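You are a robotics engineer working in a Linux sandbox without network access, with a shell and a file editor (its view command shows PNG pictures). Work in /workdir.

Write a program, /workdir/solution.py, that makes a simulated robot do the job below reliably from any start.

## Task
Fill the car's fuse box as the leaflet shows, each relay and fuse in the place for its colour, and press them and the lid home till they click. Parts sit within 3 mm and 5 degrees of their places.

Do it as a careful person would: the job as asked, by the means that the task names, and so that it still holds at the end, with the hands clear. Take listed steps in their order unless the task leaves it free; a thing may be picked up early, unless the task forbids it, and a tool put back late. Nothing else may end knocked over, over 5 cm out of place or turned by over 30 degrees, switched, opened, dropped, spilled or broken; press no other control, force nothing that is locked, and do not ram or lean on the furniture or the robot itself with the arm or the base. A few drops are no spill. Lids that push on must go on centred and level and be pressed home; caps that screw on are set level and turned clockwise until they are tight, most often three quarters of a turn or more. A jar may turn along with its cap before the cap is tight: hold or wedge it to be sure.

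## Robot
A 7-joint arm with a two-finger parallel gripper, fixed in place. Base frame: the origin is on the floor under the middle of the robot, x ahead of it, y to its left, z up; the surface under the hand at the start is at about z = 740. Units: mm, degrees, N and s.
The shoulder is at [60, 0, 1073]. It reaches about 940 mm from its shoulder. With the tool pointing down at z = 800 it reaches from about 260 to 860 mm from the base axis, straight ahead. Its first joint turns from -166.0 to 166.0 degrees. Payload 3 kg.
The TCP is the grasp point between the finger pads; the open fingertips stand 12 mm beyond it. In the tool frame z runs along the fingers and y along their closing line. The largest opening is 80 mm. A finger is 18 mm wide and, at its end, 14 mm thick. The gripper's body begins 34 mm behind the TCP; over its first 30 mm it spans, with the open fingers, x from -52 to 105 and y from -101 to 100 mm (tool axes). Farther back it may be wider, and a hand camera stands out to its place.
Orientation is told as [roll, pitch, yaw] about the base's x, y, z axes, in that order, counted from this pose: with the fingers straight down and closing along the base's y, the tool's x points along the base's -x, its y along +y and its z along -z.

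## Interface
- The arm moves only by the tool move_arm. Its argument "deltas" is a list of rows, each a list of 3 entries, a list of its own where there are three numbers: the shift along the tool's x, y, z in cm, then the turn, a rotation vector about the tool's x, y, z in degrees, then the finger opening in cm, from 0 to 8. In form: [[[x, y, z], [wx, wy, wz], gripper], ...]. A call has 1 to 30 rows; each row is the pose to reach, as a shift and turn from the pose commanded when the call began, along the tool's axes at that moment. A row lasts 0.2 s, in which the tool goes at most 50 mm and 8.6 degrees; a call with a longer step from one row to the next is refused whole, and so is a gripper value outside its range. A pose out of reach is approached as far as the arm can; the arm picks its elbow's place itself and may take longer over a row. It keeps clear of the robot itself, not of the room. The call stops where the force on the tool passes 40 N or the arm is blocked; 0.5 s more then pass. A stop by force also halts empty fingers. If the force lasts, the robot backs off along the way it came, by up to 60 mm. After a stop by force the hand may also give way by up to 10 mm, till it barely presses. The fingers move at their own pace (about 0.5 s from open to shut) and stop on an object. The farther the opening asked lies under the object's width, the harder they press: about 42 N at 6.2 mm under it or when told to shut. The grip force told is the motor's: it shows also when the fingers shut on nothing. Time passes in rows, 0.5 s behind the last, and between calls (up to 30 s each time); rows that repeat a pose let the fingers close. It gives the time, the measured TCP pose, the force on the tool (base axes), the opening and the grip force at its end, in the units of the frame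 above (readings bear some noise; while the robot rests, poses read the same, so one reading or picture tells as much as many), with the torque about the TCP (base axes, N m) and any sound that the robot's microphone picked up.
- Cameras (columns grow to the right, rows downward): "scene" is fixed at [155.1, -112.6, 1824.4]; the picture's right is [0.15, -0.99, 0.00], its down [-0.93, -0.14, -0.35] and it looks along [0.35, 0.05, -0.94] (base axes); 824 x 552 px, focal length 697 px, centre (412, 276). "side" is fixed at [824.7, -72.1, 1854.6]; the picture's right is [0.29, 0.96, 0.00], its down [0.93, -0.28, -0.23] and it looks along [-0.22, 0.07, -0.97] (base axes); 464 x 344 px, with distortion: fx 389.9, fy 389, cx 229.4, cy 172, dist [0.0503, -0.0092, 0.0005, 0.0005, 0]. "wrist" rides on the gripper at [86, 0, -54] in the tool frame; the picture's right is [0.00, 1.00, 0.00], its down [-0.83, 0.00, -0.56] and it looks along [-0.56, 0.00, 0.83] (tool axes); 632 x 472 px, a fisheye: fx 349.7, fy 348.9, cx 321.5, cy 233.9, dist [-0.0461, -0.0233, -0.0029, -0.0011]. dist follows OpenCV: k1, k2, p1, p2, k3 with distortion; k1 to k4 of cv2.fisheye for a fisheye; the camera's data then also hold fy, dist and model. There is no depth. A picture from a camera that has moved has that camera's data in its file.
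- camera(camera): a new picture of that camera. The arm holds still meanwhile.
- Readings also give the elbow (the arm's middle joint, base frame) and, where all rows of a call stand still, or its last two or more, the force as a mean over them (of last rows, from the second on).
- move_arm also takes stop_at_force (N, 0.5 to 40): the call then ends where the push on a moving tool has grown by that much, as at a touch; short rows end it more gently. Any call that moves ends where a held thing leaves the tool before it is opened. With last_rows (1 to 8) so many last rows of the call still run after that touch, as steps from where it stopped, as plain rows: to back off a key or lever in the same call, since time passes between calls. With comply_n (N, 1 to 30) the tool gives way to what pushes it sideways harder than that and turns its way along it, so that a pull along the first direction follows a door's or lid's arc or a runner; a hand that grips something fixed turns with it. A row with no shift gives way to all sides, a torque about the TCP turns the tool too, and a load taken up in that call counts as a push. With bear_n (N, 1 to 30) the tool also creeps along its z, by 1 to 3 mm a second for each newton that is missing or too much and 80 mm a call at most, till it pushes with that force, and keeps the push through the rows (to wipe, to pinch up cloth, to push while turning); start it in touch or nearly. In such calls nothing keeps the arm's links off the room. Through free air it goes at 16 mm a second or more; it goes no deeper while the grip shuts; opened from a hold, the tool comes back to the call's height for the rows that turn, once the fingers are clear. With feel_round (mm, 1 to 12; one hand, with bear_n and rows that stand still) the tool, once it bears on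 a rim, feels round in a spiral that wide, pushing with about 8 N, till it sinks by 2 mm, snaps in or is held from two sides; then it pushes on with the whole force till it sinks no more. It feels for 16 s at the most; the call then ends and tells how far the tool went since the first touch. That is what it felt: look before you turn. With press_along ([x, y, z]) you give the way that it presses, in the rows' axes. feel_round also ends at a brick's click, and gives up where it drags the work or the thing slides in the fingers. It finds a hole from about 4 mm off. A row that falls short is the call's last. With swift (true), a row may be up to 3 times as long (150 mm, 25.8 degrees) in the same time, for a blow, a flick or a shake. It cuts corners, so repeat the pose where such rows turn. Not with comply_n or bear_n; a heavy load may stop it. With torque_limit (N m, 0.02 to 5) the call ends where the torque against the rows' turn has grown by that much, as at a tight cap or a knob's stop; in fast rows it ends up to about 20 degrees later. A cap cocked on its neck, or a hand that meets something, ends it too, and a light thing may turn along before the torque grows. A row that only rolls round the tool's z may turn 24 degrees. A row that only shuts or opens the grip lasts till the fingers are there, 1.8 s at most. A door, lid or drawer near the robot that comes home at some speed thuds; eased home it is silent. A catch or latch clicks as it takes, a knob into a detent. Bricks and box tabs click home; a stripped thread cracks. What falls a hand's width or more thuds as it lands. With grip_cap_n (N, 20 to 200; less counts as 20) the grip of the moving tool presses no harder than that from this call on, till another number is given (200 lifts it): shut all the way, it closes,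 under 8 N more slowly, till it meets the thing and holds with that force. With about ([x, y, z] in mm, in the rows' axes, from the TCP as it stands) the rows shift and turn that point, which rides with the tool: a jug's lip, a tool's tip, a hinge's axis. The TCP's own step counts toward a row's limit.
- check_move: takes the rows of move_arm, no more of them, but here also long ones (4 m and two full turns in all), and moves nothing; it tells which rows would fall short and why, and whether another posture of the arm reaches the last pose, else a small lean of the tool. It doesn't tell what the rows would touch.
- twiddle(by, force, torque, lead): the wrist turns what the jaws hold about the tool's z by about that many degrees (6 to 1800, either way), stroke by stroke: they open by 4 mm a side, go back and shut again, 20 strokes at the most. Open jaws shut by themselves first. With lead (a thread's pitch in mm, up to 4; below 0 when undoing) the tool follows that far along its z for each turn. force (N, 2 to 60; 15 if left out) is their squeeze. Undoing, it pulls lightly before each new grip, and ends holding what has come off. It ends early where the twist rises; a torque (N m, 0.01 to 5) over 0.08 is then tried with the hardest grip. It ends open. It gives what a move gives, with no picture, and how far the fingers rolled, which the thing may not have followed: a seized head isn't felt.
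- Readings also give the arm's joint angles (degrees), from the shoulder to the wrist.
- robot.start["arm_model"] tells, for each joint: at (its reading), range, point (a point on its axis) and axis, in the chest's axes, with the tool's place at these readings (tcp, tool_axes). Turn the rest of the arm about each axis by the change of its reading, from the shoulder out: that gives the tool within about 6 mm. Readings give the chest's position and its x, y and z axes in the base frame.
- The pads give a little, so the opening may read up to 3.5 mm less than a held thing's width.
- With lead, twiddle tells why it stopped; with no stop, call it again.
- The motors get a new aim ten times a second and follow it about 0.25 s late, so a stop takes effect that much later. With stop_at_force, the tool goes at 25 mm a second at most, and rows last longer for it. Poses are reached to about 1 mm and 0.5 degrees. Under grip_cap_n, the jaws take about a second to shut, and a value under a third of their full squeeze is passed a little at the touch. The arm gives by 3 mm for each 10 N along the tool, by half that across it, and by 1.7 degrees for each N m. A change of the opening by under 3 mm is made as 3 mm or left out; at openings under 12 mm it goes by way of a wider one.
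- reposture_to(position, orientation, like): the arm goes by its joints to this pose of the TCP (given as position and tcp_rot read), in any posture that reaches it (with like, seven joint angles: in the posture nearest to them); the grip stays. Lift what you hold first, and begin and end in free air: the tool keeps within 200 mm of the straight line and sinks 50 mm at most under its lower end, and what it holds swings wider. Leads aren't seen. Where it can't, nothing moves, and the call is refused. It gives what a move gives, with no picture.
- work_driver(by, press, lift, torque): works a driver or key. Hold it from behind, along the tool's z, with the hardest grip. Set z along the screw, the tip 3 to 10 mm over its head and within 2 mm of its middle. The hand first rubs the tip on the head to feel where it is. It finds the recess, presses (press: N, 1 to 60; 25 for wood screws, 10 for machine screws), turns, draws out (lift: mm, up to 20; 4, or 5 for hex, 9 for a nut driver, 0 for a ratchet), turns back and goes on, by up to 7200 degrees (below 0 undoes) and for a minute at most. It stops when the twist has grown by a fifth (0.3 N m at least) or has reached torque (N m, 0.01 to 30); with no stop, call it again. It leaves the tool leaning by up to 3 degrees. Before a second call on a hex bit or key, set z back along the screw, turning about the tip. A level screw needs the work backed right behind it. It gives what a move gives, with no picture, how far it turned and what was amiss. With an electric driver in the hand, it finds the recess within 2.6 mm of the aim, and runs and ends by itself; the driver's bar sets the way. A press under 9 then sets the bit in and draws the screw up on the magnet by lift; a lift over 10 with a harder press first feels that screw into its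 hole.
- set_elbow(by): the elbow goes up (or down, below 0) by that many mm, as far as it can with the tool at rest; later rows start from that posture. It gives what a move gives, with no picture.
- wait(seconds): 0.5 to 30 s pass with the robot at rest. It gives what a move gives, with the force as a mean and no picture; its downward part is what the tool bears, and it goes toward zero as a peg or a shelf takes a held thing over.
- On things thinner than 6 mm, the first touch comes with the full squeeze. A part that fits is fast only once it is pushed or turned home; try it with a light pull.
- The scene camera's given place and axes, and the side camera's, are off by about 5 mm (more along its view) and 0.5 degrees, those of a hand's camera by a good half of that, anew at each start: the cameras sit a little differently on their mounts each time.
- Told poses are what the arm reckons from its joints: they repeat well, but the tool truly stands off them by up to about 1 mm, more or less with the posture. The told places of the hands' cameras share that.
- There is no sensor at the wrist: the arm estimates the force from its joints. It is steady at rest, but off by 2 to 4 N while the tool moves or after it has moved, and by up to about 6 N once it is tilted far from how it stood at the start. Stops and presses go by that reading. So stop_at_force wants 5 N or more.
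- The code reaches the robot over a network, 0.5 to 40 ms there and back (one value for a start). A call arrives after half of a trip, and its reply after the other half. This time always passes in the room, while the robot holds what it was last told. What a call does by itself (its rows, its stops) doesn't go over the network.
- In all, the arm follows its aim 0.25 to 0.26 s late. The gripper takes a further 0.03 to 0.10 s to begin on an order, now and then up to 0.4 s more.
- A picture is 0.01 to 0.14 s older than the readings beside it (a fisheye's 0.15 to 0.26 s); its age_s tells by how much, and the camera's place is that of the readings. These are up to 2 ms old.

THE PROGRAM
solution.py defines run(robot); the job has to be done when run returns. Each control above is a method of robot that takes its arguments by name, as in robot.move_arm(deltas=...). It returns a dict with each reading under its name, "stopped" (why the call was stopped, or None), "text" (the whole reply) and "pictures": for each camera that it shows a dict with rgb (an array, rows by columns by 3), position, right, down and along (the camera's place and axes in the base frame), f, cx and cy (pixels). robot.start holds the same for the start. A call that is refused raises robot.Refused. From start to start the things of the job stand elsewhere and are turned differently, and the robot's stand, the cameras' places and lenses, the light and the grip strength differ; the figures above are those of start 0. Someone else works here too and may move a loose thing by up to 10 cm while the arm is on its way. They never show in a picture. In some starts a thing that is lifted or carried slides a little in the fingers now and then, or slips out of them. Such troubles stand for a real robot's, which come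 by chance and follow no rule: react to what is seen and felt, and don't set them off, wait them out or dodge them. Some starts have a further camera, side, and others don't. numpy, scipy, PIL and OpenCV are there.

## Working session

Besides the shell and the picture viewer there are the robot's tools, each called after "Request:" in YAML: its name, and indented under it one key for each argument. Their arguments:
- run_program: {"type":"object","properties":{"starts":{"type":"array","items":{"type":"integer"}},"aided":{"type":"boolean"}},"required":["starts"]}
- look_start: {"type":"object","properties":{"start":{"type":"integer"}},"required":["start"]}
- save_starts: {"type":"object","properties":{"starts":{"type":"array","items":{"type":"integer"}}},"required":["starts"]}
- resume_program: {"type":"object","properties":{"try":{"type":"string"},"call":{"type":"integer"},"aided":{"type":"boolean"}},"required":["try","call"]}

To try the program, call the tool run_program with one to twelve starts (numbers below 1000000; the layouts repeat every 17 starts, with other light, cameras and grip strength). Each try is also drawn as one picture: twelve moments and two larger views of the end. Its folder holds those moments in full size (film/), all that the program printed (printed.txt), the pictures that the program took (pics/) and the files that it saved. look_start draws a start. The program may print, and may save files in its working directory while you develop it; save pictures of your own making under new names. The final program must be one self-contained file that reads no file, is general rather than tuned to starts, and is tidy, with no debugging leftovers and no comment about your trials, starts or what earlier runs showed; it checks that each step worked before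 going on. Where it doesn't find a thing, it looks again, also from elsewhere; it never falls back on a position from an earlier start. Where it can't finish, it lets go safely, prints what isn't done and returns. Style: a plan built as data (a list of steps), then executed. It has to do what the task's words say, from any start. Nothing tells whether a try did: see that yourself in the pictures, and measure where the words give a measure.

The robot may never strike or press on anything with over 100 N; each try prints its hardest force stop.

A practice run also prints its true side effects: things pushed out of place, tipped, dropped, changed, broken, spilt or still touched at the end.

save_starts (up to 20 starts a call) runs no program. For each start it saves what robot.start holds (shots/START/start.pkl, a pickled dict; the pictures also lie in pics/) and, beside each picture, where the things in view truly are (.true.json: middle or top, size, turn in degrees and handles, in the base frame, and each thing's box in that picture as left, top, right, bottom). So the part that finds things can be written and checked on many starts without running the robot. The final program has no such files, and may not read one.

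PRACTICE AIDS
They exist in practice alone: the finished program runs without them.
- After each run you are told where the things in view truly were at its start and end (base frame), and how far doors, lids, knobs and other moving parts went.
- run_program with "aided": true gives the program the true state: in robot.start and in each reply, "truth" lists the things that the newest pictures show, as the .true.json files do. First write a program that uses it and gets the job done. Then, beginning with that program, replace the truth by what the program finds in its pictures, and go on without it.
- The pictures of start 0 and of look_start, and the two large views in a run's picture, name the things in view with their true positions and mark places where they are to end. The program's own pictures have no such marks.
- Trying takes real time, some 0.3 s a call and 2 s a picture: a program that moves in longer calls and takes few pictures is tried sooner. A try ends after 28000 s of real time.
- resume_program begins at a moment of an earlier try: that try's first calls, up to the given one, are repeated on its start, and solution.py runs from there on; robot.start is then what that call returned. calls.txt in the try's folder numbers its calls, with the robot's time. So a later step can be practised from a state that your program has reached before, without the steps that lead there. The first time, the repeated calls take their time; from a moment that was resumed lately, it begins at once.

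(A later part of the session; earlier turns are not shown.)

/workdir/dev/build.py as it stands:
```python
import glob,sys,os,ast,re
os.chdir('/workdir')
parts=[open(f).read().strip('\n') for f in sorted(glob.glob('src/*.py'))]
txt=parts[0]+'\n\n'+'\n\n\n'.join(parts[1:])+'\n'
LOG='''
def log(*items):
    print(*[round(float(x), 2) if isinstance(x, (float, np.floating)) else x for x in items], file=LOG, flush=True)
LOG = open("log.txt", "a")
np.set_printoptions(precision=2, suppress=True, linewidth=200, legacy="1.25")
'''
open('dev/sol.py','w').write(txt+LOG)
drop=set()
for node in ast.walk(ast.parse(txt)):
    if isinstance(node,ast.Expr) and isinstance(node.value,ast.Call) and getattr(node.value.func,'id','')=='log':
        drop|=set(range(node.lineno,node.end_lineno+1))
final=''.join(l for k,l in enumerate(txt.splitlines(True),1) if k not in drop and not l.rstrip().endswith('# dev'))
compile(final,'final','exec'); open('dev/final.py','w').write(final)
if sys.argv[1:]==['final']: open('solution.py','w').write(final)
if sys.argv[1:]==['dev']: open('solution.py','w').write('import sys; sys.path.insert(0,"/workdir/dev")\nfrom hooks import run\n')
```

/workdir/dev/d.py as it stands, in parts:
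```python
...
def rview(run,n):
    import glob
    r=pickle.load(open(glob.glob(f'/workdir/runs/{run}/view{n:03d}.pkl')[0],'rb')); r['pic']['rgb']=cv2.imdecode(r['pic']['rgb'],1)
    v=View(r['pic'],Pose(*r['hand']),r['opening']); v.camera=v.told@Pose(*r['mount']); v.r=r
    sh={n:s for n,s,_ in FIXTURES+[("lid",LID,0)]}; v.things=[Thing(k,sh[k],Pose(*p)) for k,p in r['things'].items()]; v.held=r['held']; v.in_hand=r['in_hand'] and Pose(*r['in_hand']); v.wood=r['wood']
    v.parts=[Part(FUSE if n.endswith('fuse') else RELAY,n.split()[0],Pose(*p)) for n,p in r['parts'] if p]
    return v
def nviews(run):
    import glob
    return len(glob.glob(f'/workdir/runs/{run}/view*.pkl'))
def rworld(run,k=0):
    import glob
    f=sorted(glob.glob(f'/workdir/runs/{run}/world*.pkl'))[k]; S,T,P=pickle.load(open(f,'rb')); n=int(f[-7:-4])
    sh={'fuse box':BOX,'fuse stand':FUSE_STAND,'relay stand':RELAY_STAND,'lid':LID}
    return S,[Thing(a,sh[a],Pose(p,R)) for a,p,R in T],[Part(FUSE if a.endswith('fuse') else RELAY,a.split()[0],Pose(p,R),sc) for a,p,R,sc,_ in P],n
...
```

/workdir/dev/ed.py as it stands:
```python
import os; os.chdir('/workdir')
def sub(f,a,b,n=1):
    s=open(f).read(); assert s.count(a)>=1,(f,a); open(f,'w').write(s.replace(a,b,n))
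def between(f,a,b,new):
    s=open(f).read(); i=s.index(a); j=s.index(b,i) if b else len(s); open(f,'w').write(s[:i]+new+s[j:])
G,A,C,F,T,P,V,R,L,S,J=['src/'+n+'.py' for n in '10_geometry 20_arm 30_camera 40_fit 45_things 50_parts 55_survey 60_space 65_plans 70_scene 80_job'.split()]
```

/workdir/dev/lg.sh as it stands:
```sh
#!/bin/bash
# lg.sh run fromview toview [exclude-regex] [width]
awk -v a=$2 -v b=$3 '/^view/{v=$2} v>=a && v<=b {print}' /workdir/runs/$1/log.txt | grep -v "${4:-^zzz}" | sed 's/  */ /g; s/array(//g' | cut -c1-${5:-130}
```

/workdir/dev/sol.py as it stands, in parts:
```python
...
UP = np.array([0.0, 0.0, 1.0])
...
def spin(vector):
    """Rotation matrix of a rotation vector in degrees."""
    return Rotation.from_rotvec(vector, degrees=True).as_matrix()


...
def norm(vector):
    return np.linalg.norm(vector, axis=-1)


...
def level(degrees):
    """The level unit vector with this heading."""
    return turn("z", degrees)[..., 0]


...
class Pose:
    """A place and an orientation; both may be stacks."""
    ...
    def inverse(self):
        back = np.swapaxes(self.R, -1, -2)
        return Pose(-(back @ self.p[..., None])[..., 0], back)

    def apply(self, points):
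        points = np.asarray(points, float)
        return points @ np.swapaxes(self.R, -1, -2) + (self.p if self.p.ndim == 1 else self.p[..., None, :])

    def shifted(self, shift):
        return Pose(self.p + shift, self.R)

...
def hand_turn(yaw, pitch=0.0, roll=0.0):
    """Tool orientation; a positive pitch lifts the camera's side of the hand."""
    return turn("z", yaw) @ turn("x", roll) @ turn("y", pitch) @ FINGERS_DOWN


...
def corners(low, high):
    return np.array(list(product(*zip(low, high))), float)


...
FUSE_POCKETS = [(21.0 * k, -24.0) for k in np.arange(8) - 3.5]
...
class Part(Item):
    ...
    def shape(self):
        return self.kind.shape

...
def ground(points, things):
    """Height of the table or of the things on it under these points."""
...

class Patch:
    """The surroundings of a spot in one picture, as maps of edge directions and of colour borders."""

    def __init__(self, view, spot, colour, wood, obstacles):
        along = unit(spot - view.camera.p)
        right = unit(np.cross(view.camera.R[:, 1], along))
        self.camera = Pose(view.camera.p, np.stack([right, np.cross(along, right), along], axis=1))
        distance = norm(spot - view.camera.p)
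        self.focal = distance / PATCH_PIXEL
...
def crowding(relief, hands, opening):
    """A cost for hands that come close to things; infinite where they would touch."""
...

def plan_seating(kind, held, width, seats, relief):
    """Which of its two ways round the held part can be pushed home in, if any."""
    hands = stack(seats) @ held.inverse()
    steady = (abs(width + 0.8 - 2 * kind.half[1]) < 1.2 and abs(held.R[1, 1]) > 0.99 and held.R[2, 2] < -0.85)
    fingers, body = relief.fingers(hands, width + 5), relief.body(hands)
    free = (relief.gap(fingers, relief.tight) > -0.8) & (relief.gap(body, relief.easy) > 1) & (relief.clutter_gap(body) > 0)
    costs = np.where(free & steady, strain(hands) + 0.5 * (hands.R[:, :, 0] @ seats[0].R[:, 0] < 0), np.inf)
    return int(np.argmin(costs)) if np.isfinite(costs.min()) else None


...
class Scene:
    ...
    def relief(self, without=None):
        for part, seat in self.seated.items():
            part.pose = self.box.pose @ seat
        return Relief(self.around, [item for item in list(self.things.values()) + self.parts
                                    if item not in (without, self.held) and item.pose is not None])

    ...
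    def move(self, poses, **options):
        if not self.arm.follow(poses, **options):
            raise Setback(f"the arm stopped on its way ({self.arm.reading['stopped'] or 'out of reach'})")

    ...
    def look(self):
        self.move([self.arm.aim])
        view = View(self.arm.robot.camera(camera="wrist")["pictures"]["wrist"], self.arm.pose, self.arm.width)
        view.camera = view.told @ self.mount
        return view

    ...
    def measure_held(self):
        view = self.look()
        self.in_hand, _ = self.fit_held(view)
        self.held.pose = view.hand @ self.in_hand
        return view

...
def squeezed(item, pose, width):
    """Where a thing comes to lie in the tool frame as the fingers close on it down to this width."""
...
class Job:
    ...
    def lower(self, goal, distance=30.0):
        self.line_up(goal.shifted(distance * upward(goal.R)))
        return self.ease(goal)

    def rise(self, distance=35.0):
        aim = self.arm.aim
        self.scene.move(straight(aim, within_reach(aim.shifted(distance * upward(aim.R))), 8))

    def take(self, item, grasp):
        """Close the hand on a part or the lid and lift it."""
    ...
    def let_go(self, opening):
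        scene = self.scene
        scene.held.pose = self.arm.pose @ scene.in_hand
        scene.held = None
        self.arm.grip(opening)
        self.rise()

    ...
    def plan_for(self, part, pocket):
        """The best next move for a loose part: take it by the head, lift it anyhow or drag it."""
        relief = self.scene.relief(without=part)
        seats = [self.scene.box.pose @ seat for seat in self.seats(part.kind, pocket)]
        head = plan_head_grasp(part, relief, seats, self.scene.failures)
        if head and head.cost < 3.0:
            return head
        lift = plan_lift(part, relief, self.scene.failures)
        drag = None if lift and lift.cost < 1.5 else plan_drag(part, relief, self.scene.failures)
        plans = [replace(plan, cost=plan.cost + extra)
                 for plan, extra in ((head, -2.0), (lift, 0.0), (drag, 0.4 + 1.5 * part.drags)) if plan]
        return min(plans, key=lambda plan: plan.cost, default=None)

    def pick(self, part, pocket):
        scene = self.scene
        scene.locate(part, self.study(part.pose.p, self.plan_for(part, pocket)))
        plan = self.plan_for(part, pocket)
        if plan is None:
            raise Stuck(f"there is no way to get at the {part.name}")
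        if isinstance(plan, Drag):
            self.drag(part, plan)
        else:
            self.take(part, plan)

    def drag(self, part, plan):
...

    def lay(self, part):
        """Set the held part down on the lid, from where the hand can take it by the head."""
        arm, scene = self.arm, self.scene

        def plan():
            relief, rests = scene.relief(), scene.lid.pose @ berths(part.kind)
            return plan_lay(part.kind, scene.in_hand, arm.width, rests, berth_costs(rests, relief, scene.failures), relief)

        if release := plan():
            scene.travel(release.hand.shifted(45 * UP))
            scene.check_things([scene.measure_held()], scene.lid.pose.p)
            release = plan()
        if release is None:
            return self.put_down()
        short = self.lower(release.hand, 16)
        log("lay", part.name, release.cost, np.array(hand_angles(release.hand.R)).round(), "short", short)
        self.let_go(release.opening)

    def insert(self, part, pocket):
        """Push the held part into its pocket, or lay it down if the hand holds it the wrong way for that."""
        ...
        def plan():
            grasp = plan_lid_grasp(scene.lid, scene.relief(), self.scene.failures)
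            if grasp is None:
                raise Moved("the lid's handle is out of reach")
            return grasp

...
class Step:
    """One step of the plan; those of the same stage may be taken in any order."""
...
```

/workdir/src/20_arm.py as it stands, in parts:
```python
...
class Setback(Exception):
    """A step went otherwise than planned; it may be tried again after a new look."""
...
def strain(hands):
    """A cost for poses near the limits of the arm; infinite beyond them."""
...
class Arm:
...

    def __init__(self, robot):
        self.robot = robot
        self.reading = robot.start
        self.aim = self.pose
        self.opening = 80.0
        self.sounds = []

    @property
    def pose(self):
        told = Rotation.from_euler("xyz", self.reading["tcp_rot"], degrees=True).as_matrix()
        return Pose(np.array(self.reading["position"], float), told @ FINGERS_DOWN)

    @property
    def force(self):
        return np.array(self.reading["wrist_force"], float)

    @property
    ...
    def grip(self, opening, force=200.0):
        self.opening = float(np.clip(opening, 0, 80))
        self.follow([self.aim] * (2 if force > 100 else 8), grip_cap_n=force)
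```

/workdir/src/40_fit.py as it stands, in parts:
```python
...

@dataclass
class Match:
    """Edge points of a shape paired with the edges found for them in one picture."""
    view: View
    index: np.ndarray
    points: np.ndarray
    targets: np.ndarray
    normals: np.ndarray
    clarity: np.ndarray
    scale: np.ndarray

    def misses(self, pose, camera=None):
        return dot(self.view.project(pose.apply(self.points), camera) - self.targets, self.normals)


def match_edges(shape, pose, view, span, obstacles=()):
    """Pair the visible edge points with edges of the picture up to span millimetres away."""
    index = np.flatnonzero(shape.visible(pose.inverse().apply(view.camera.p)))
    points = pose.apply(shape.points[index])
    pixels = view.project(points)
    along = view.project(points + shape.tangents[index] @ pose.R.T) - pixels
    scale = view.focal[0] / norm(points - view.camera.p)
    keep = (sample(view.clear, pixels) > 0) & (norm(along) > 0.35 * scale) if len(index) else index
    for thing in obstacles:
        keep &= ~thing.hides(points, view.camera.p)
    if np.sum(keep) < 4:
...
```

Request:
run_program:
  starts: [35,36]

```text
start 35: the program ran to its end; ended at 1401 s after 1111 calls; force stops 0; side effects: none; picture: runs/025_start35/film.png
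truly, at the start (base frame, mm): fuse box middle [491.0, 397.0, 765.0], turned 26.0 degrees; blue fuse middle [285.0, 506.0, 744.0], turned -170.0 degrees; orange fuse middle [215.0, 630.0, 744.0], turned -145.0 degrees; yellow fuse middle [370.0, 479.0, 747.0], turned -65.0 degrees; green fuse middle [279.0, 619.0, 767.0], turned -45.0 degrees; yellow fuse middle [364.0, 708.0, 744.0], turned 115.0 degrees; red fuse middle [473.0, 567.0, 744.0], turned -29.0 degrees; green fuse middle [411.0, 651.0, 744.0], turned -177.0 degrees; orange fuse middle [364.0, 534.0, 767.0], turned -45.0 degrees; white relay middle [734.0, 26.0, 750.0], turned -26.0 degrees; black relay middle [564.0, 232.0, 750.0], turned 94.0 degrees; blue relay middle [683.0, 345.0, 758.0], turned 136.0 degrees; black relay middle [674.0, 93.0, 750.0], turned 99.0 degrees; green relay middle [688.0, 175.0, 768.0], turned -44.0 degrees; clear lid middle [843.0, 243.0, 780.0], turned -150.0 degrees; relay stand middle [740.0, 229.0, 750.0], turned -44.0 degrees
truly, at the end (base frame, mm): fuse box middle [491.0, 397.0, 765.0], turned 26.0 degrees; blue fuse middle [436.0, 342.0, 789.0], turned 26.0 degrees; orange fuse middle [568.0, 408.0, 789.0], turned 26.0 degrees; yellow fuse middle [474.0, 361.0, 789.0], turned 26.0 degrees; green fuse middle [493.0, 370.0, 789.0], turned 26.0 degrees; yellow fuse middle [512.0, 380.0, 789.0], turned 26.0 degrees; red fuse middle [530.0, 389.0, 789.0], turned 26.0 degrees; green fuse middle [549.0, 399.0, 789.0], turned 26.0 degrees; orange fuse middle [455.0, 351.0, 789.0], turned 26.0 degrees; white relay middle [416.0, 395.0, 792.0], turned 26.0 degrees; black relay middle [507.0, 441.0, 793.0], turned 26.0 degrees; blue relay middle [477.0, 425.0, 792.0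], turned 26.0 degrees; black relay middle [447.0, 410.0, 793.0], turned 26.0 degrees; green relay middle [538.0, 455.0, 792.0], turned 26.0 degrees; clear lid middle [491.0, 397.0, 804.0], turned -154.0 degrees; fuse stand middle [342.0, 596.0, 751.0], turned -46.0 degrees
Done.

start 36: the program ran to its end; ended at 1175 s after 958 calls; force stops 0; side effects: none; picture: runs/025_start36/film.png
truly, at the start (base frame, mm): fuse box middle [578.0, 398.0, 765.0], turned 41.0 degrees; blue fuse middle [395.0, 679.0, 767.0], turned -46.0 degrees; orange fuse middle [380.0, 608.0, 767.0], turned -46.0 degrees; yellow fuse middle [451.0, 621.0, 767.0], turned -46.0 degrees; green fuse middle [324.0, 666.0, 767.0], turned -46.0 degrees; yellow fuse middle [338.0, 741.0, 748.0], turned 132.0 degrees; red fuse middle [421.0, 725.0, 747.0], turned 8.0 degrees; green fuse middle [423.0, 650.0, 767.0], turned -46.0 degrees; orange fuse middle [481.0, 659.0, 747.0], turned 44.0 degrees; white relay middle [695.0, 109.0, 750.0], turned -78.0 degrees; black relay middle [594.0, 236.0, 750.0], turned 135.0 degrees; blue relay middle [698.0, 234.0, 768.0], turned -48.0 degrees; black relay middle [761.0, 50.0, 750.0], turned 108.0 degrees; green relay middle [732.0, 197.0, 768.0], turned -48.0 degrees; clear lid middle [817.0, 275.0, 780.0], turned -48.0 degrees; relay stand middle [787.0, 248.0, 750.0], turned -48.0 degrees
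truly, at the end (base frame, mm): fuse box middle [578.0, 398.0, 765.0], turned 41.0 degrees; blue fuse middle [538.0, 332.0, 789.0], turned 41.0 degrees; orange fuse middle [554.0, 345.0, 789.0], turned 41.0 degrees; yellow fuse middle [569.0, 359.0, 789.0], turned 41.0 degrees; green fuse middle [586.0, 373.0, 789.0], turned 41.0 degrees; yellow fuse middle [601.0, 387.0, 789.0], turned 41.0 degrees; red fuse middle [617.0, 401.0, 789.0], turned 41.0 degrees; green fuse middle [633.0, 415.0, 789.0], turned 41.0 degrees; orange fuse middle [648.0, 429.0, 789.0], turned 41.0 degrees; white relay middle [505.0, 378.0, 793.0], turned 41.0 degrees; black relay middle [531.0, 400.0, 792.0], turned 41.0 degrees; blue relay middle [556.0, 422.0, 792.0], turned 41.0 degrees; black relay middle [582.0, 445.0, 792.0], turned 41.0 degrees; green relay middle [608.0, 467.0, 792.0], turned 41.0 degrees; clear lid middle [578.0, 398.0, 804.0], turned -139.0 degrees; fuse box leaflet middle [770.0, 634.0, 873.0], turned -52.0 degrees
Done.
```

```bash
cd /workdir; python3 dev/build.py dev; export OMP_NUM_THREADS=1 OPENBLAS_NUM_THREADS=1; cd dev; cat > t40.py <<'EOF'
from d import *
import glob
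for run in sorted(glob.glob('/workdir/runs/*start21'))+sorted(glob.glob('/workdir/runs/*start4')):
    run=run.split('/')[-1]
    try: S,T,P,n=rworld(run,0)
    except Exception as e: print(run,'-'); continue
    st=[t for t in T if t.name=='fuse stand'][0]
    print(run,st.pose.p,st.pose.yaw,nviews(run))
    if run.startswith('023'):
        for p in P:
            q=st.pose.inverse()@p.pose; print('  ',p.name,q.p,q.R[2],q.R[:,1])
EOF
python3 t40.py; grep -n "green fuse" ../runs/02[01]*start21/log.txt | grep -v search | cut -c1-170 | head -30
```

```text
015_start21 -
020_start21 [307.74 703.01 740.  ] 135.0013199261646 517
023_start21 [307.8  703.11 740.  ] 135.0150537357373 154
   white relay [-638.19   13.44   18.31] [-1. -0.  0.] [ 0.29  0.96 -0.  ]
   black relay [-687.78   88.31   10.21] [-1.  0. -0.] [ 1. -0.  0.]
   blue relay [-411.18  -60.75   14.87] [-0.96  0.23 -0.18] [-0.76  0.61  0.23]
   black relay [-403.84   60.79   10.06] [-1.  0. -0.] [-0.96  0.26  0.  ]
   green relay [-545.04   60.03   34.21] [-0. -0.  1.] [-0.01 -1.   -0.  ]
   blue fuse [ 20.   -29.97  34.29] [-0.  0.  1.] [-0.  1.  0.]
   orange fuse [20.73 85.38  6.11] [-0.99  0.   -0.14] [-0.98  0.18  0.  ]
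   yellow fuse [-61.82 -84.11   6.2 ] [-0.99  0.   -0.15] [ 0.99 -0.11  0.  ]
   green fuse [ -8.78 -97.68   4.46] [-1. -0. -0.] [ 0.75 -0.66 -0.  ]
   yellow fuse [104.65  -2.51   8.42] [-0.96 -0.28  0.  ] [ 0.95  0.12 -0.28]
   red fuse [60.79 86.85  4.41] [-1.  0. -0.] [ 0.89 -0.45  0.  ]
   green fuse [-86.89  43.44  34.87] [-0. -0.  1.] [-1.   -0.01 -0.  ]
   orange fuse [-101.26   -9.03    9.17] [-0.95  0.31  0.  ] [0.95 0.02 0.31]
024_start21 [307.86 702.99 740.  ] 135.02422464334776 24
301:===== press the green fuse home
306:measure green fuse 2 0.68 0.4 [338.9  611.29 775.19] [0.34 0.51 0.48] [0. 0. 1.]
307:take green fuse 200.0 0.29 [-135.    0.    0.] short 0.0 off [0.6  0.11 0.76]
310:  held green fuse 0.47 [1.57 0.26 0.68] [ 2.08  0.26 -8.72] [ 0.02 26.16 -0.03] 0.0
312:  held green fuse 0.44 [ 0.69 -0.59  1.12] [-0.88 -0.85  0.44] [-1.03  1.27  0.63] 0.0
318:measure green fuse 2 0.39 0.09 [359.55 271.13 796.35] [-8.46 -4.95  0.85] [-0.09  0.06  0.99]
327:!!!!! the green fuse is not near its last place
346:measure green fuse 2 0.68 0.74 [382.78 766.05 744.54] [-0.01 -0.21  0.16] [-1.  0. -0.]
348:take green fuse 20.0 1.75 [ 94. -20.   0.] short 0.0 off [-0.26 -0.13 -0.95]
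351:  held green fuse 0.72 [-0.2  -5.91 10.2 ] [-0.82  0.44  0.26] [ 0.89 -0.76  0.11] 0.0
353:lay green fuse 0.24 [ 50. -11.   1.] short 0.0
357:measure green fuse 2 0.77 0.81 [364.61 221.62 792.15] [ 0.18 -0.19 -3.42] [-1.  0.  0.]
358:take green fuse 200.0 0.93 [-40.  84.  -0.] short 23.45 off [ 1.66 -0.83 23.45]
359:!!!!! the hand met something beside the green fuse
363:measure green fuse 2 0.7 0.72 [364.75 221.39 793.  ] [ 0.14 -0.23  0.84] [-1.  0.  0.]
364:take green fuse 200.0 2.26 [-40.  78.   0.] short 16.1 off [ 1.69 -0.7  16.1 ]
365:!!!!! the hand met something beside the green fuse
369:measure green fuse 2 0.66 0.76 [360.31 221.53 793.36] [-4.44  0.14  0.36] [-1.  0.  0.]
370:take green fuse 200.0 2.98 [-41.  66.  -0.] short 28.54 off [-0.47 -1.39 28.54]
371:!!!!! the hand met something beside the green fuse
375:measure green fuse 2 0.67 0.75 [360.45 221.38 792.87] [ 0.14 -0.15 -0.49] [-1.  0.  0.]
376:take green fuse 200.0 0.22 [140. -10.   0.] short 0.0 off [-0.3   0.12 -0.1 ]
379:  held green fuse 0.71 [0.72 0.94 9.09] [ 0.3   0.94 -0.31] [ 0.2   0.96 -0.44] 0.0
381:lay green fuse 0.14 [139. -11.   1.] short 0.0
385:measure green fuse 2 0.67 0.73 [360.22 223.79 792.79] [ 0.33  0.02 -0.56] [-1.  0.  0.]
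386:take green fuse 200.0 0.22 [140.  10.   0.] short 0.0 off [-0.26 -0.68  0.8 ]
389:  held green fuse 0.77 [-1.22  1.02  9.42] [-0.79  1.02 -0.36] [ 0.44  0.69 -0.06] 0.0
391:lay green fuse 0.06 [-40.   9.   0.] short 0.0
395:measure green fuse 2 0.55 0.6 [249.49 314.26 792.16] [-1.75 -1.34 -0.65] [-1.  0.  0.]
396:take green fuse 200.0 0.78 [140.  84.  -0.] short 0.0 off [ 0.1  -0.2   0.04]
```

```bash
cd /workdir; cat src/30_camera.py | sed -n 1,79p; cat src/55_survey.py
```

```text
# ---------------------------------------------------------------- pictures

CAMERA_ON_HAND = np.array([86.0, 0.0, -54.0])


def hand_blocks(opening):
    """The fingers and the gripper's body as blocks in the tool frame."""
    fingers = [block((width, thickness, length), y=side * (opening / 2 + inset + thickness / 2), z=z)
               for side in (-1, 1)
               for width, thickness, length, inset, z in ((18, 14, 17, 0, -5), (20, 20, 13, 0, -18),
                                                          (21, 25, 16, 1.5, -34))]
    return fingers + [block((64, 202, 70), z=-104)]


class View:
    """A picture with its camera model."""

    def __init__(self, picture, hand=None, opening=80.0):
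        self.rgb = np.ascontiguousarray(picture["rgb"])
        self.told = Pose(np.array(picture["position"], float),
                         np.array([picture["right"], picture["down"], picture["along"]], float).T)
        self.camera = self.told
        self.focal = np.array([picture["f"], picture.get("fy", picture["f"])])
        self.centre = np.array([picture["cx"], picture["cy"]])
        self.fisheye = picture["dist"] if picture.get("model") == "fisheye" else None
        self.hand = hand
        self.opening = opening
        self.smooth = cv2.GaussianBlur(self.rgb.astype(np.float32), (0, 0), 0.7)
        self.clear = self._clear_pixels()

    def _clear_pixels(self):
        """Pixels that show the room rather than the hand or the rim of the lens."""
        height, width = self.rgb.shape[:2]
        clear = np.ones((height // 4, width // 4), np.uint8)
        if self.hand is not None:
            rays = self.ray(np.dstack(np.meshgrid(np.arange(width // 4), np.arange(height // 4))) * 4 + 1.5)
            clear[rays @ self.camera.R[:, 2] < 0.56] = 0
            eye = self.hand.inverse().apply(self.camera.p)
            for low, high in hand_blocks(self.opening):
                clear[np.isfinite(entry(eye, rays @ self.hand.R, low - 3, high + 3))] = 0
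        clear[[0, -1]] = clear[:, [0, -1]] = 0
        return cv2.resize(clear, (width, height), interpolation=cv2.INTER_NEAREST)

    def project(self, points, camera=None):
        camera = camera or self.camera
        q = (points - camera.p) @ camera.R
        radius = np.hypot(q[..., 0], q[..., 1]) + 1e-9
        if self.fisheye is None:
            scale = 1 / np.maximum(q[..., 2], 1e-3)
        else:
            angle = np.minimum(np.arctan2(radius, q[..., 2]), 1.35)
            k, square = self.fisheye, angle * angle
            scale = angle * (1 + square * (k[0] + square * (k[1] + square * (k[2] + square * k[3])))) / radius
        return q[..., :2] * scale[..., None] * self.focal + self.centre

    def ray(self, pixels):
        """Unit directions in the base frame that these pixels look along."""
        q = (np.asarray(pixels, float) - self.centre) / self.focal
        radius = norm(q) + 1e-9
        if self.fisheye is None:
            angle = np.arctan(radius)
        else:
            angles = np.linspace(0, 1.35, 400)
            angle = np.interp(radius, angles * np.polyval(np.append(self.fisheye[::-1], 1), angles ** 2), angles)
        across = q * (np.sin(angle) / radius)[..., None]
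        return np.concatenate([across, np.cos(angle)[..., None]], axis=-1) @ self.camera.R.T

    def on_level(self, pixels, z):
        ray = self.ray(pixels)
        return self.camera.p + ray * ((z - self.camera.p[2]) / np.minimum(ray[..., 2], -1e-3))[..., None]


def sample(image, pixels):
    """Values of an image at fractional pixels of any shape; zero outside it."""
    flat = pixels.reshape(-1, 2).astype(np.float32)
    width = min(len(flat), 4096)
    padded = np.resize(flat, (-(-len(flat) // width), width, 2))
    values = cv2.remap(image, padded, None, cv2.INTER_LINEAR)
    return values.reshape((-1,) + image.shape[2:])[:len(flat)].reshape(pixels.shape[:-1] + image.shape[2:])
# ---------------------------------------------------------------- finding things on the table

class Grid:
    """Square cells over a part of the table."""

    def __init__(self, middle, radius, cell):
        self.cell = cell
        steps = np.arange(-radius, radius + cell / 2, cell)
        self.origin = np.array(middle[:2]) - radius
        self.places = np.dstack(np.meshgrid(steps + middle[0], steps + middle[1]))

    def at(self, z):
        return np.dstack([self.places, np.full(self.places.shape[:2], z)])

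    def cells(self, points):
        return (points[..., :2] - self.origin) / self.cell

    def picture(self, view, z):
        """The picture laid out on the level z, and how much weight each of its cells deserves."""
        points = self.at(z)
        pixels, offset = view.project(points), view.camera.p - points
        return sample(view.smooth, pixels), sample(view.clear, pixels) * np.float32(offset[..., 2] / norm(offset) ** 3)

    def footprint(self, thing, margin):
        local = thing.pose.inverse().apply(self.at(thing.pose.p[2]))[..., :2]
        return np.any([np.all((local > low[:2] - margin) & (local < high[:2] + margin), axis=-1)
                       for low, high in thing.shape.blocks], axis=0)


def peaks(scores, count, spacing):
    """Rows and columns of the highest local maxima."""
    rows, columns = np.nonzero((scores == ndimage.maximum_filter(scores, spacing)) & (scores > 0))
    order = np.argsort(-scores[rows, columns])[:count]
    return list(zip(rows[order], columns[order]))


def edge_field(grid, views, z):
    """Edge directions on the level z as complex numbers of twice their angle."""
    total, weights = 0, 1e-9
    for view in views:
        rgb, weight = grid.picture(view, z)
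        weight = cv2.erode(weight, np.ones((3, 3)))
        gx, gy = (cv2.Sobel(np.log(rgb + 25), -1, dx, 1 - dx, scale=1 / 8) for dx in (1, 0))
        xx, yy, xy = dot(gx, gx), dot(gy, gy), dot(gx, gy)
        total, weights = total + weight * (yy - xx - 2j * xy) / (xx + yy + 0.08 ** 2), weights + weight
    return np.complex64(total / (weights + 0.15 * np.max(weights)))


def colour_map(grid, views, z, wood, colours):
    """For each colour, how much each cell looks like it on the level z, over all the pictures."""
    totals, weights = {colour: 0 for colour in colours}, 1e-12
    for view in views:
        rgb, weight = grid.picture(view, z)
        tone, weight = tones(rgb, wood, 41), np.sqrt(weight)
        totals = {colour: total + weight * likeness(tone, colour) for colour, total in totals.items()}
        weights = weights + weight
    return {colour: total / weights for colour, total in totals.items()}


def search_shape(shape, views, middle, radius, others=(), wood=None, around=None):
    """The pose of a large thing whose middle is within radius of this place, and the quality of the fit."""
    top = LID_HEIGHT if shape is LID else shape.points[:, 2].max()
    outline = (shape.points[:, 2] > top - 0.5) & (shape.tangents[:, 2] == 0)
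    points, tangents = shape.points[outline], shape.tangents[outline]
    grid = Grid(middle, radius + 140, 3.5)
    field = ndimage.gaussian_filter(edge_field(grid, views, TABLE + top + 6 * (shape is LID)), 0.7)
    size = [fft.next_fast_len(n) for n in field.shape]
    spectrum = fft.fft2(field, size)
    best, best_yaw = np.zeros(field.shape), np.zeros(field.shape)
    for yaw in np.arange(0, 180 if shape in (LID, FUSE_STAND) else 360, 3.0):
        columns, rows = np.rint(points @ turn("z", yaw)[:2].T / grid.cell).astype(int).T
        template = np.zeros(size, np.complex64)
        np.add.at(template, (rows, columns), np.exp(2j * np.radians(heading(tangents) + yaw)))
        scores = fft.ifft2(spectrum * np.conj(fft.fft2(template))).real[:field.shape[0], :field.shape[1]]
        best_yaw[scores > best] = yaw
        best = np.maximum(best, scores)
    best[norm(grid.places - middle[:2]) > radius] = 0
    if shape is LID:
        best *= ndimage.uniform_filter(colour_map(grid, views, TABLE + top + 15, wood, ["black"])["black"], 3)
        best[around.inside(grid.at(TABLE)) < 10] = 0
    for thing in others:
        if shape is not LID or thing.shape is not RELAY_STAND:
            best[grid.footprint(thing, 20)] = 0
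    found = []
    for cell in peaks(best, 4, 5):
        for flip, lift in product((0, 180) if shape is BOX else (0,), (0, 8) if shape is LID else (0,)):
            guess = flat_pose(*grid.places[cell], best_yaw[cell] + flip, TABLE + lift)
            found.append(fit_shape(shape, guess, views, ANYHOW if shape is LID else ON_TABLE, (8, 5, 3, 2, 1.5), others))
    return max(found, key=lambda fit: fit[1], default=(None, 0.0))


def wood_colour(views, middle):
    """The colour of the table top, which fills most of the surroundings of this place."""
    grid = Grid(middle, 330, 20)
    pictures = [grid.picture(view, TABLE) for view in views]
    return np.median(np.vstack([rgb[weight > 0] for rgb, weight in pictures]), axis=0)


class Surroundings:
    """The table's outline and the height of whatever stands on it besides the things of the job."""

    def __init__(self, views, wood, things):
        self.grid = grid = Grid(things[0].pose.p, 800, 4.0)
        bare, blue, seen = (np.zeros(grid.places.shape[:2]) for _ in range(3))
        for view in views:
            rgb, weight = grid.picture(view, TABLE)
            chroma, brightness = tones(rgb, wood, 201)
            shade = (chroma[..., 0] - chroma[..., 1]) / 2
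            tint = chroma[..., 0] + 0.6 * chroma[..., 1]
            weight = np.sqrt(weight)
            bare += weight * (np.abs(tint) < 0.065) * (shade > -0.075) * (shade < 0.16) * (brightness > -0.8)
            blue += weight * (shade < -0.27)
            seen += weight
        free = ndimage.binary_opening(bare > 0.3 * seen, iterations=2)
        for thing in things:
            free |= grid.footprint(thing, 30 if thing.shape is LID else 14)
        labels, _ = ndimage.label(free)
        free = labels == np.bincount(labels[free]).argmax()
        (x, y), sides, yaw = cv2.minAreaRect(np.float32(grid.places[free]))
        quarter = np.argmax([dot(level(yaw + 90 * k + 90), [x, y, 0] - SHOULDER) - sides[1 - k % 2] / 2
                             for k in range(4)])
        self.table, self.half = flat_pose(x, y, yaw + 90 * quarter), np.roll(sides, quarter) / 2
        self.outward = level(self.table.yaw + np.array([0, 90, 180]))
        before = self.table.inverse().apply(grid.at(TABLE))[..., 1] < 40 - self.half[1]
        self.taken = ndimage.binary_opening(~free & ~before, ndimage.generate_binary_structure(2, 2), iterations=6)
        self.taken = ndimage.binary_dilation(self.taken, iterations=5, mask=~free & ~before)
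        inward = ndimage.distance_transform_edt(self.taken) * grid.cell
        cloth = ndimage.binary_opening(blue > 0.5 * seen, iterations=3)
        near_cloth = ndimage.distance_transform_edt(~cloth) * grid.cell < 90
        self.heights = np.float32(self.taken * np.where(near_cloth, np.minimum(120, 18 + 1.3 * inward),
                                                        np.minimum(290, 20 + 4 * inward)))

    def height(self, points):
        return TABLE + sample(self.heights, self.grid.cells(points))

    def inside(self, points):
        """How far these points are within the table's edge."""
        return np.min(self.half - np.abs(self.table.inverse().apply(points)[..., :2]), axis=-1)

    def wall_gaps(self, points):
        """How far each set of points is from the walls, which may stand at any edge but the robot's."""
        return self.half[[0, 1, 0]] - np.max((points - self.table.p) @ self.outward.T, axis=-2)

    def off_walls(self, points):
        return self.wall_gaps(points).min(axis=-1)


def colour_spots(colours, views, middle, radius, wood, things, around):
    """For each colour the places where a part of it may be, the likeliest first."""
    grid = Grid(middle, radius, 3.0)
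    floor = ground(grid.at(TABLE), things)
    allowed = (around.height(grid.at(TABLE)) < TABLE + 35) & (around.inside(grid.at(TABLE)) > 12)
    dark = np.any([grid.footprint(thing, 0) for thing in things if thing.shape in (BOX, LID)], axis=0)
    found = {colour: [] for colour in colours}
    for z in (TABLE + 11, TABLE + 34, TABLE + 57):
        resting = allowed & (z > floor) & (z < floor + 28)
        for colour, likely in colour_map(grid, views, z, wood, colours).items():
            contrast = (ndimage.uniform_filter(likely, 5) - 0.9 * ndimage.uniform_filter(likely, 19)) * resting
            if colour == "black":
                contrast[dark] *= 0.3
            found[colour] += [(contrast[cell], np.append(grid.places[cell], z)) for cell in peaks(contrast, 16, 7)]
    slots = [(0.15, slot) for thing in things if thing.shape is RELAY_STAND
             for slot in thing.pose.apply(thing.shape.holes + RELAY.tip * UP) if norm((slot - middle)[:2]) < radius]
    spots = {colour: [] for colour in colours}
    for colour, chosen in spots.items():
        for contrast, spot in sorted(found[colour] + slots * (colour in ("white", "black")), key=lambda s: -s[0]):
            if contrast > 0.06 and all(norm(spot - other) > 17 for other in chosen):
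                chosen.append(spot)
    return spots


def find_parts(wanted, known, views, middle, radius, wood, things, around, barren):
    """Give the wanted parts the poses of the best fits in the pictures that no known part accounts for."""
    spots = colour_spots({part.colour for part in wanted}, views, middle, radius, wood, things, around)
    sites, chosen = [], {}
    for rank, colour in product(range(22), spots):
        settled = [chosen[part] for part in wanted if part in chosen and chosen[part].score > SURE]
        if rank >= len(spots[colour]) or all(part in chosen and chosen[part] in settled
                                             for part in wanted if part.colour == colour):
            continue
        spot = spots[colour][rank]
        if any(norm(spot - part.pose.p) < 15 for part in known + settled):
            continue
        for kind in {part.kind for part in wanted if part.colour == colour}:
            fit = Part(kind, colour, *PartSearch(kind, colour, spot, views, wood, things).best())
            fit.score *= np.interp(around.height(spot[None])[0] - TABLE, [0, 20], [1, 0.8])
            fit.score *= 0.85 ** sum(name == fit.name and norm(spot - place) < 20 for name, place in barren)
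            if fit.score > DOUBTFUL and all(norm(fit.pose.p - part.pose.p) > 12 for part in known):
                site = next((site for site in sites if norm(site[0].pose.p - fit.pose.p) < 16), None)
                sites.append([fit]) if site is None else site.append(fit)
        table = [[max(site, key=lambda fit: fit.score * (fit.name == part.name)) for site in sites] for part in wanted]
        scores = np.array([[fit.score * (fit.name == part.name) for fit in row] for part, row in zip(wanted, table)])
        chosen = {wanted[i]: table[i][j] for i, j in zip(*optimize.linear_sum_assignment(-scores)) if scores[i, j]}
    for part, fit in chosen.items():
        part.pose, part.score = fit.pose, fit.score
```

```bash
cd /workdir; cat > /tmp/e3.py <<'EOF'
import sys; sys.path.insert(0,'/workdir/dev')
from ed import *
sub(P,'''class Patch:''','''def jam_depth(part, things):
    """How deep an upright part has its pins in a crack of a stand rather than in one of the slots."""
    slots = np.vstack([thing.pose.apply(thing.shape.holes) for thing in things if len(thing.shape.holes)])
    if part.pose.R[2, 2] < 0.9 or norm((slots - part.pose.p)[:, :2]).min() < 7:
        return 0.0
    pins = part.pose.apply(corners(*part.kind.prongs))
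    return np.max(ground(pins, things) - pins[:, 2])


class Patch:''')
sub(G,'''    @property
    def yaw(self):''','''    def rocked(self, pivot, vector):
        """This pose turned about a point by a rotation vector in degrees, or by a stack of them."""
        R = spin(vector)
        return Pose(pivot + R @ (self.p - pivot), R @ self.R)

    @property
    def yaw(self):''')
sub(L,'''def plan_seating(''','''@dataclass
class Pry:
    """A grasp with the fingertips on a stand, and the side of the fingertip that the hand is to rock on."""
    hand: Pose
    opening: float
    way: np.ndarray
    cost: float


def plan_pry(part, relief, things):
    """A way to lever a jammed part out while a fingertip holds the stand down."""
    pins = part.pose.apply(corners(*part.kind.prongs))
    top, opening, plans = ground(pins, things).max(), 2 * part.kind.half[1] + 10, []
    for flip, side in product((0, 180), (-90, 90)):
        hand = Pose(np.append(part.pose.p[:2], top + 12), hand_turn(part.pose.yaw + flip))
        way = level(part.pose.yaw + side)
        fulcrum = hand.p - 12 * UP + (part.kind.half[1] + 14) * way
        stroke = hand.rocked(fulcrum, np.outer((0, 12, 24), np.cross(UP, way))).shifted(3 * UP)
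        cost = np.max(crowding(relief, stroke, np.array([opening, opening - 10, opening - 10])) + strain(stroke))
        if ground(fulcrum, things) > top - 1 and np.isfinite(cost):
            plans.append(Pry(hand, opening, way, 4 + cost))
    return min(plans, key=lambda plan: plan.cost, default=None)


def plan_seating(''')
sub(J,'''        relief = self.scene.relief(without=part)
        seats''','''        relief = self.scene.relief(without=part)
        if jam_depth(part, self.scene.standing) > 1.5:
            return plan_pry(part, relief, self.scene.standing)
        seats''')
sub(J,'''        if isinstance(plan, Drag):
            self.drag(part, plan)
        else:
            self.take(part, plan)
''','''        {Grasp: self.take, Drag: self.drag, Pry: self.pry}[type(plan)](part, plan)
''')
sub(J,'''    def lay(self, part):''','''    def pry(self, part, plan):
        """One stroke of levering a jammed part up; the hand keeps the part once it is free."""
        arm, scene = self.arm, self.scene
        depth, axis = jam_depth(part, scene.standing), np.cross(UP, plan.way)
        arm.grip(plan.opening)
        short = self.lower(plan.hand.shifted(-5 * UP))
        log("pry", part.name, depth, plan.cost, plan.way, "short", short, arm.force)
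        if not 0 < short < 8:
            raise Setback(f"the fingertips did not land beside the {part.name}")
        arm.grip(0)
        scene.held, scene.in_hand = part, squeezed(part, arm.pose.inverse() @ part.pose, arm.width)
        log("  width", arm.width, arm.force)
        start, lever = arm.aim.shifted(-3 * UP), part.kind.half[1] + 14
        for a in range(0,25,4):
            scene.move([start.rocked(start.p - 12 * UP + lever * plan.way, angle * axis) for angle in np.arange(max(0,a-2), a+1, 2)])
            log("   rock", a, arm.pose.p-plan.hand.p, arm.force, arm.reading["wrist_torque"], arm.width)
        scene.look()
        start = Pose(arm.pose.p, arm.aim.R)
        tip = (arm.pose @ scene.in_hand).apply(-part.kind.tip * UP) + 8 * plan.way
        for a in range(0,25,4):
            scene.move([start.rocked(tip, -angle * axis) for angle in np.arange(max(0,a-2), a+1, 2)])
            log("   back", a, arm.pose.p-plan.hand.p, arm.force, arm.reading["wrist_torque"], arm.width)
        scene.look()
        part.pose = arm.pose @ scene.in_hand
        log("  depth", jam_depth(part, scene.standing))
        if jam_depth(part, scene.standing) > 0:
            self.let_go(plan.opening)
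        else:
            self.rise()

    def lay(self, part):''')
EOF
python3 /tmp/e3.py; python3 dev/build.py dev; grep -n "holes" src/40_fit.py; cat > dev/mode.py <<'EOF'
def _first(job):
    s=job.scene
    part=max([p for p in s.loose if p.pose],key=lambda p:jam_depth(p,s.standing))
    log('jam',[(p.name,round(jam_depth(p,s.standing),1)) for p in s.loose if p.pose])
    if s.held is None: job.pick(part,FUSE_POCKETS[3])
    if s.held is not None:
        s.look(); job.rise(60); s.measure_held(); return True
sol.PLAN=[Step(0,'pry',_first)]
EOF
```

```text
6:    def __init__(self, blocks, marks=(), step=4.0, opaque=None, holes=()):
8:        self.holes = np.array(holes, float).reshape(-1, 3)
```

Request:
run_program:
  starts: [21]
  aided: true

```text
start 21: the program ran to its end; ended at 139 s after 108 calls; force stops 0; side effects: fb fuse is still touched; picture: runs/026_start21/film.png
truly, at the start (base frame, mm): fuse box middle [459.0, 528.0, 765.0], turned -117.0 degrees; blue fuse middle [315.0, 739.0, 767.0], turned -45.0 degrees; orange fuse middle [238.0, 661.0, 747.0], turned -146.0 degrees; yellow fuse middle [406.0, 716.0, 747.0], turned -141.0 degrees; green fuse middle [376.0, 766.0, 744.0], turned -176.0 degrees; yellow fuse middle [231.0, 774.0, 749.0], turned 143.0 degrees; red fuse middle [197.0, 683.0, 744.0], turned 19.0 degrees; green fuse middle [338.0, 611.0, 768.0], turned -135.0 degrees; orange fuse middle [381.0, 634.0, 749.0], turned -45.0 degrees; white relay middle [752.0, 238.0, 758.0], turned -40.0 degrees; black relay middle [555.0, 378.0, 750.0], turned 29.0 degrees; blue relay middle [647.0, 457.0, 756.0], turned 135.0 degrees; black relay middle [728.0, 151.0, 750.0], turned 142.0 degrees; green relay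 middle [651.0, 276.0, 768.0], turned -45.0 degrees; clear lid middle [812.0, 354.0, 779.0], turned 160.0 degrees; relay stand middle [704.0, 329.0, 750.0], turned -45.0 degrees
truly, at the end (base frame, mm): fuse box middle [459.0, 528.0, 765.0], turned -117.0 degrees; blue fuse middle [311.0, 739.0, 826.0], turned -43.0 degrees; orange fuse middle [234.0, 659.0, 744.0], turned 5.0 degrees; yellow fuse middle [412.0, 721.0, 744.0], turned -23.0 degrees; green fuse middle [376.0, 766.0, 744.0], turned -176.0 degrees; yellow fuse middle [228.0, 780.0, 744.0], turned -133.0 degrees; red fuse middle [197.0, 683.0, 744.0], turned 19.0 degrees; green fuse middle [339.0, 613.0, 870.0], turned -135.0 degrees; orange fuse middle [385.0, 631.0, 744.0], turned 170.0 degrees; white relay middle [752.0, 238.0, 758.0], turned -40.0 degrees; black relay middle [555.0, 378.0, 750.0], turned 29.0 degrees; blue relay middle [647.0, 457.0, 756.0], turned 135.0 degrees; black relay middle [728.0, 151.0, 750.0], turned 142.0 degrees; green relay middle [651.0, 276.0, 768.0], turned -45.0 degrees; clear lid middle [812.0, 354.0, 779.0], turned 160.0 degrees; fuse stand middle [310.0, 701.0, 819.0], turned -43.0 degrees
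Done.
```

```bash
cd /workdir; dev/lg.sh 026_start21 10 40 'push\|^check\|^search' 170 | tail -62
```

```text
view 10 [ 655.9 346.5 1029.6] [-28. -0. -0.] t 41.2 elbow 12 q [36 27 -7 87 4 66 56] [-0. 66. 59.]
box -117.3 [0.73, 0.59]
found lid [809.63 352.3 746.6 ] 159.68 0.65
jam [('white relay', 0.0), ('black relay', 0.0), ('blue relay', 0.0), ('black relay', 0.0), ('green relay', 0.0), ('blue fuse', 0.0), ('orange fuse', 0.0), ('yellow fuse'
view 11 [345.3 610.8 890.7] [ 1. 0. -0.] t 59.0 elbow -10 q [61 34 4 98 -3 49 66] [ 0. 49. 64.]
elbow -114.98 [29.7, 47.2, 42.3, 96.6, -39.2, 51.8, -137.8] [ 66. 46. -0. 44. -160.] -47.02 [49.4, 38.8, 18.2, 98.3, -15.8, 45.3, -150.7]
view 12 [338.9 611. 849.7] [-134. 0. 0.] t 69.0 elbow -47 q [ 49 39 18 98 -16 45 -151] [ -0. 44. -160.]
measure green fuse 2 0.67 [338.44 610.71 774.16] [-0.18 -0.02 -0.68] [0. 0. 1.]
 touch 8 5.0 [-1.6 -0.5 2. ]
 touch 9 4.9 [-2. -1. 0.6]
pry green fuse 12.39 4.0 [-0.71 0.7 0. ] short 4.9 [-2. -1. 0.6]
 width 28.8 [-1.4 0.5 0.7]
 rock 0 [0.26 0.49 0. ] [-2.1 -1.9 6.1] [0.01, 0.01, 0.16] 28.8
 rock 4 [-0.64 1.89 1.6 ] [-1.5 -1.2 3.2] [0.66, 0.49, -0.1] 28.8
 rock 8 [-1.24 3.19 4.1 ] [-1.2 -0.6 5.1] [1.0, 0.59, 0.08] 28.8
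 rock 12 [-1.64 4.39 6.8 ] [-1.3 0.1 6.5] [0.96, 0.74, -0.01] 28.8
 rock 16 [-2.64 5.29 8.8 ] [-0.6 -1.7 7.2] [1.0, 1.08, 0.0] 28.9
 rock 20 [-4.14 6.09 9.9 ] [-0.7 -0.2 4.8] [0.93, 0.81, -0.01] 28.9
 rock 24 [-4.94 7.29 11. ] [-1.2 0.4 4.9] [0.82, 0.56, -0.03] 29.1
view 13 [333.5 617.7 785.2] [-135. -0. 22.] t 85.6 elbow -19 q [ 65 50 7 85 -30 59 -136] [ -24. 57. -139.]
 back 0 [-5.04 7.79 10.9 ] [-0.4 -0.7 0.6] [0.7, 0.18, -0.01] 29.1
 back 4 [-3.44 5.49 10.4 ] [-1.9 -0.1 -1.3] [0.0, -0.15, 0.06] 28.6
 back 8 [-2.94 4.99 10.4 ] [-2.2 -0.4 -1. ] [0.09, -0.4, 0.13] 28.6
 back 12 [-1.34 3.99 10.7 ] [-1.7 -0.8 -0.3] [-0.02, -0.28, 0.2] 28.6
 back 16 [-0.64 2.69 10.2 ] [-1. 0.8 0. ] [-0.01, -0.3, 0.04] 28.6
 back 20 [0.86 1.59 9.9 ] [-2. 0.2 1.7] [0.08, -0.23, 0.11] 28.6
 back 24 [1.96 0.99 9.6 ] [-1.9 -0.5 1.5] [0.0, -0.29, 0.15] 28.6
view 14 [340.3 611.4 784.3] [-134. -0. 0.] t 92.9 elbow -52 q [ 50 47 17 96 -20 41 -148] [ -0. 39. -160.]
 depth 3.28
jam [('white relay', 0.0), ('black relay', 0.0), ('blue relay', 0.0), ('black relay', 0.0), ('green relay', 0.0), ('blue fuse', 0.0), ('orange fuse', 0.0), ('yellow fuse'
view 15 [338.9 618.6 899.6] [101. 0. 0.] t 102.2 elbow 6 q [ 68 34 -3 96 2 50 -36] [ -0. 51. -35.]
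view 16 [339.7 611.7 849.8] [-134. -0. 0.] t 107.5 elbow -49 q [ 49 39 19 98 -17 46 -150] [ -0. 45. -160.]
measure green fuse 2 0.65 [339.66 612.49 777.36] [-0.37 1.37 -6.01] [-0. -0. 1.]
 touch 8 4.7 [-2.1 -1.6 0.4]
 touch 9 4.8 [-1.6 -0.8 1.2]
pry green fuse 9.19 4.0 [-0.71 0.71 0. ] short 4.8 [-1.6 -0.8 1.2]
 width 28.6 [-2. -0.6 1.2]
 rock 0 [-0.26 0.41 0.1 ] [-3. -2.3 6.6] [0.02, -0.23, 0.06] 28.6
 rock 4 [-0.46 1.71 1.3 ] [-0.9 0.3 3.1] [0.66, 0.61, -0.18] 28.6
 rock 8 [-1.16 2.21 4. ] [-0.9 -1.3 3.9] [0.67, 0.71, -0.02] 28.6
 rock 12 [-2.16 3.51 5.9 ] [-1.5 -0.4 3.9] [0.73, 0.52, 0.07] 28.6
 rock 16 [-2.96 4.71 7.9 ] [-0.2 -1.9 5.3] [1.01, 0.86, 0.0] 28.6
 rock 20 [-4.36 5.71 10. ] [-1.1 -0.2 6.6] [0.9, 1.0, 0.02] 28.8
 rock 24 [-5.06 7.01 12.3 ] [-0.5 -1. 5.4] [1.07, 0.83, 0.1] 28.9
view 17 [334.4 619.2 786.2] [-135. 0. 22.] t 126.2 elbow -17 q [ 65 50 6 85 -29 58 -137] [ -24. 57. -140.]
 back 0 [-5.36 7.21 12.2 ] [-3. 0.6 2.3] [0.6, 0.21, 0.01] 28.9
 back 4 [-3.76 5.81 11. ] [-2. -1.3 -1.3] [0.08, -0.15, 0.12] 28.8
 back 8 [-3.66 4.71 10.9 ] [-1.5 -1.2 -2.7] [-0.09, -0.21, 0.11] 28.8
 back 12 [-1.76 3.71 10.7 ] [-3.1 0. -1.8] [-0.16, -0.3, 0.07] 28.8
 back 16 [-1.66 3.01 10.8 ] [-1.7 -0.5 -2.6] [-0.05, -0.26, 0.0] 28.8
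 back 20 [-0.66 1.71 9.8 ] [-2.1 0. -1.7] [-0.05, -0.21, 0.05] 28.8
 back 24 [0.44 1.21 9.2 ] [-1.6 -0.6 -1.5] [-0.01, -0.24, 0.12] 28.8
view 18 [340.3 613.6 784.4] [-134. 0. 0.] t 133.3 elbow -51 q [ 50 47 17 96 -19 40 -149] [ -0. 39. -160.]
 depth -0.1
view 19 [340.3 613.5 819.6] [-135. 0. 0.] t 135.6 elbow -47 q [ 51 42 17 97 -17 43 -150] [ -0. 42. -160.]
view 20 [340.1 613.5 879.3] [-135. 0. 0.] t 138.6 elbow -45 q [ 49 36 19 98 -15 49 -151] [ -0. 47. -160.]
 held green fuse 0.67 [-2.38 0.09 3.58] [-2.42 0.09 5.83] [ 0.72 -0.21 0.28] 0.19
```

```bash
cd /workdir; cat dev/sheet.py; ls runs/026_start21 runs/026_start21/film
```

```text
from d import *
ims=[]
for n in eval(sys.argv[2]):
    v=rview(sys.argv[1],n); im=(255*(v.rgb/255.)**.8).astype(np.uint8)
    if len(sys.argv)>3:
        for t in v.things: draw(im,v,t.shape,v.hand@v.in_hand if t.name==v.held else t.pose,(0,255,255))
        for t in v.parts: draw(im,v,t.shape,t.pose,(255,0,255))
    cv2.putText(im,str(n),(40,30),0,.8,(255,255,255),2); ims.append(cv2.resize(im,None,fx=.8,fy=.8,interpolation=cv2.INTER_AREA))
save('a.png',grid(ims,3))
runs/026_start21:
calls.txt
film
film.png
log.txt
pics
printed.txt
solution.py
view000.pkl
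view001.pkl
view002.pkl
view003.pkl
view004.pkl
view005.pkl
view006.pkl
view007.pkl
view008.pkl
view009.pkl
view010.pkl
view011.pkl
view012.pkl
view013.pkl
view014.pkl
view015.pkl
view016.pkl
view017.pkl
view018.pkl
view019.pkl
view020.pkl
world011.pkl

runs/026_start21/film:
00_0s.png
01_6s.png
02_21s.png
03_31s.png
04_55s.png
05_71s.png
06_76s.png
07_86s.png
08_101s.png
09_116s.png
10_130s.png
11_139s.png
```

```bash
cd /workdir/dev; export OMP_NUM_THREADS=1 OPENBLAS_NUM_THREADS=1; python3 sheet.py 026_start21 "[12,13,14,16,17,18]"; python3 - <<'EOF'
from d import *
for n in (12,13,14,15,17,18,19,20):
    v=rview('026_start21',n)
    print(n,[(t['name'],np.round(t['centre'],1),t.get('yaw'),t.get('size')) for t in v.r['truth'] if 'stand' in t['name'] or (t['name']=='green fuse' and t['centre'][1]<700)])
EOF
```

```text
12 [('green fuse', array([338., 611., 768.]), -135.0, [9.0, 29.0, 34.0]), ('fuse stand', array([308., 704., 751.]), -45.0, [180.0, 130.0, 23.0])]
13 [('green fuse', array([337., 615., 773.]), -135.0, [9.0, 29.0, 34.0]), ('fuse stand', array([307., 706., 752.]), -45.0, [180.0, 130.0, 23.0])]
14 [('green fuse', array([341., 612., 771.]), -134.0, [9.0, 29.0, 34.0]), ('fuse stand', array([307., 705., 756.]), -44.0, [180.0, 130.0, 23.0])]
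15 [('green fuse', array([340., 613., 771.]), -134.0, [9.0, 29.0, 34.0]), ('fuse stand', array([307., 705., 751.]), -44.0, [180.0, 130.0, 23.0])]
17 [('green fuse', array([336., 616., 777.]), -135.0, [9.0, 29.0, 34.0]), ('fuse stand', array([306., 707., 753.]), -45.0, [180.0, 130.0, 23.0])]
18 [('green fuse', array([340., 613., 775.]), -134.0, [9.0, 29.0, 34.0]), ('fuse stand', array([306., 707., 752.]), -44.0, [180.0, 130.0, 23.0])]
19 [('green fuse', array([339., 613., 810.]), -135.0, [9.0, 29.0, 34.0]), ('fuse stand', array([307., 705., 775.]), -44.0, [180.0, 130.0, 23.0])]
20 [('green fuse', array([339., 613., 870.]), -135.0, [9.0, 29.0, 34.0]), ('fuse stand', array([310., 701., 819.]), -43.0, [180.0, 130.0, 23.0])]
```

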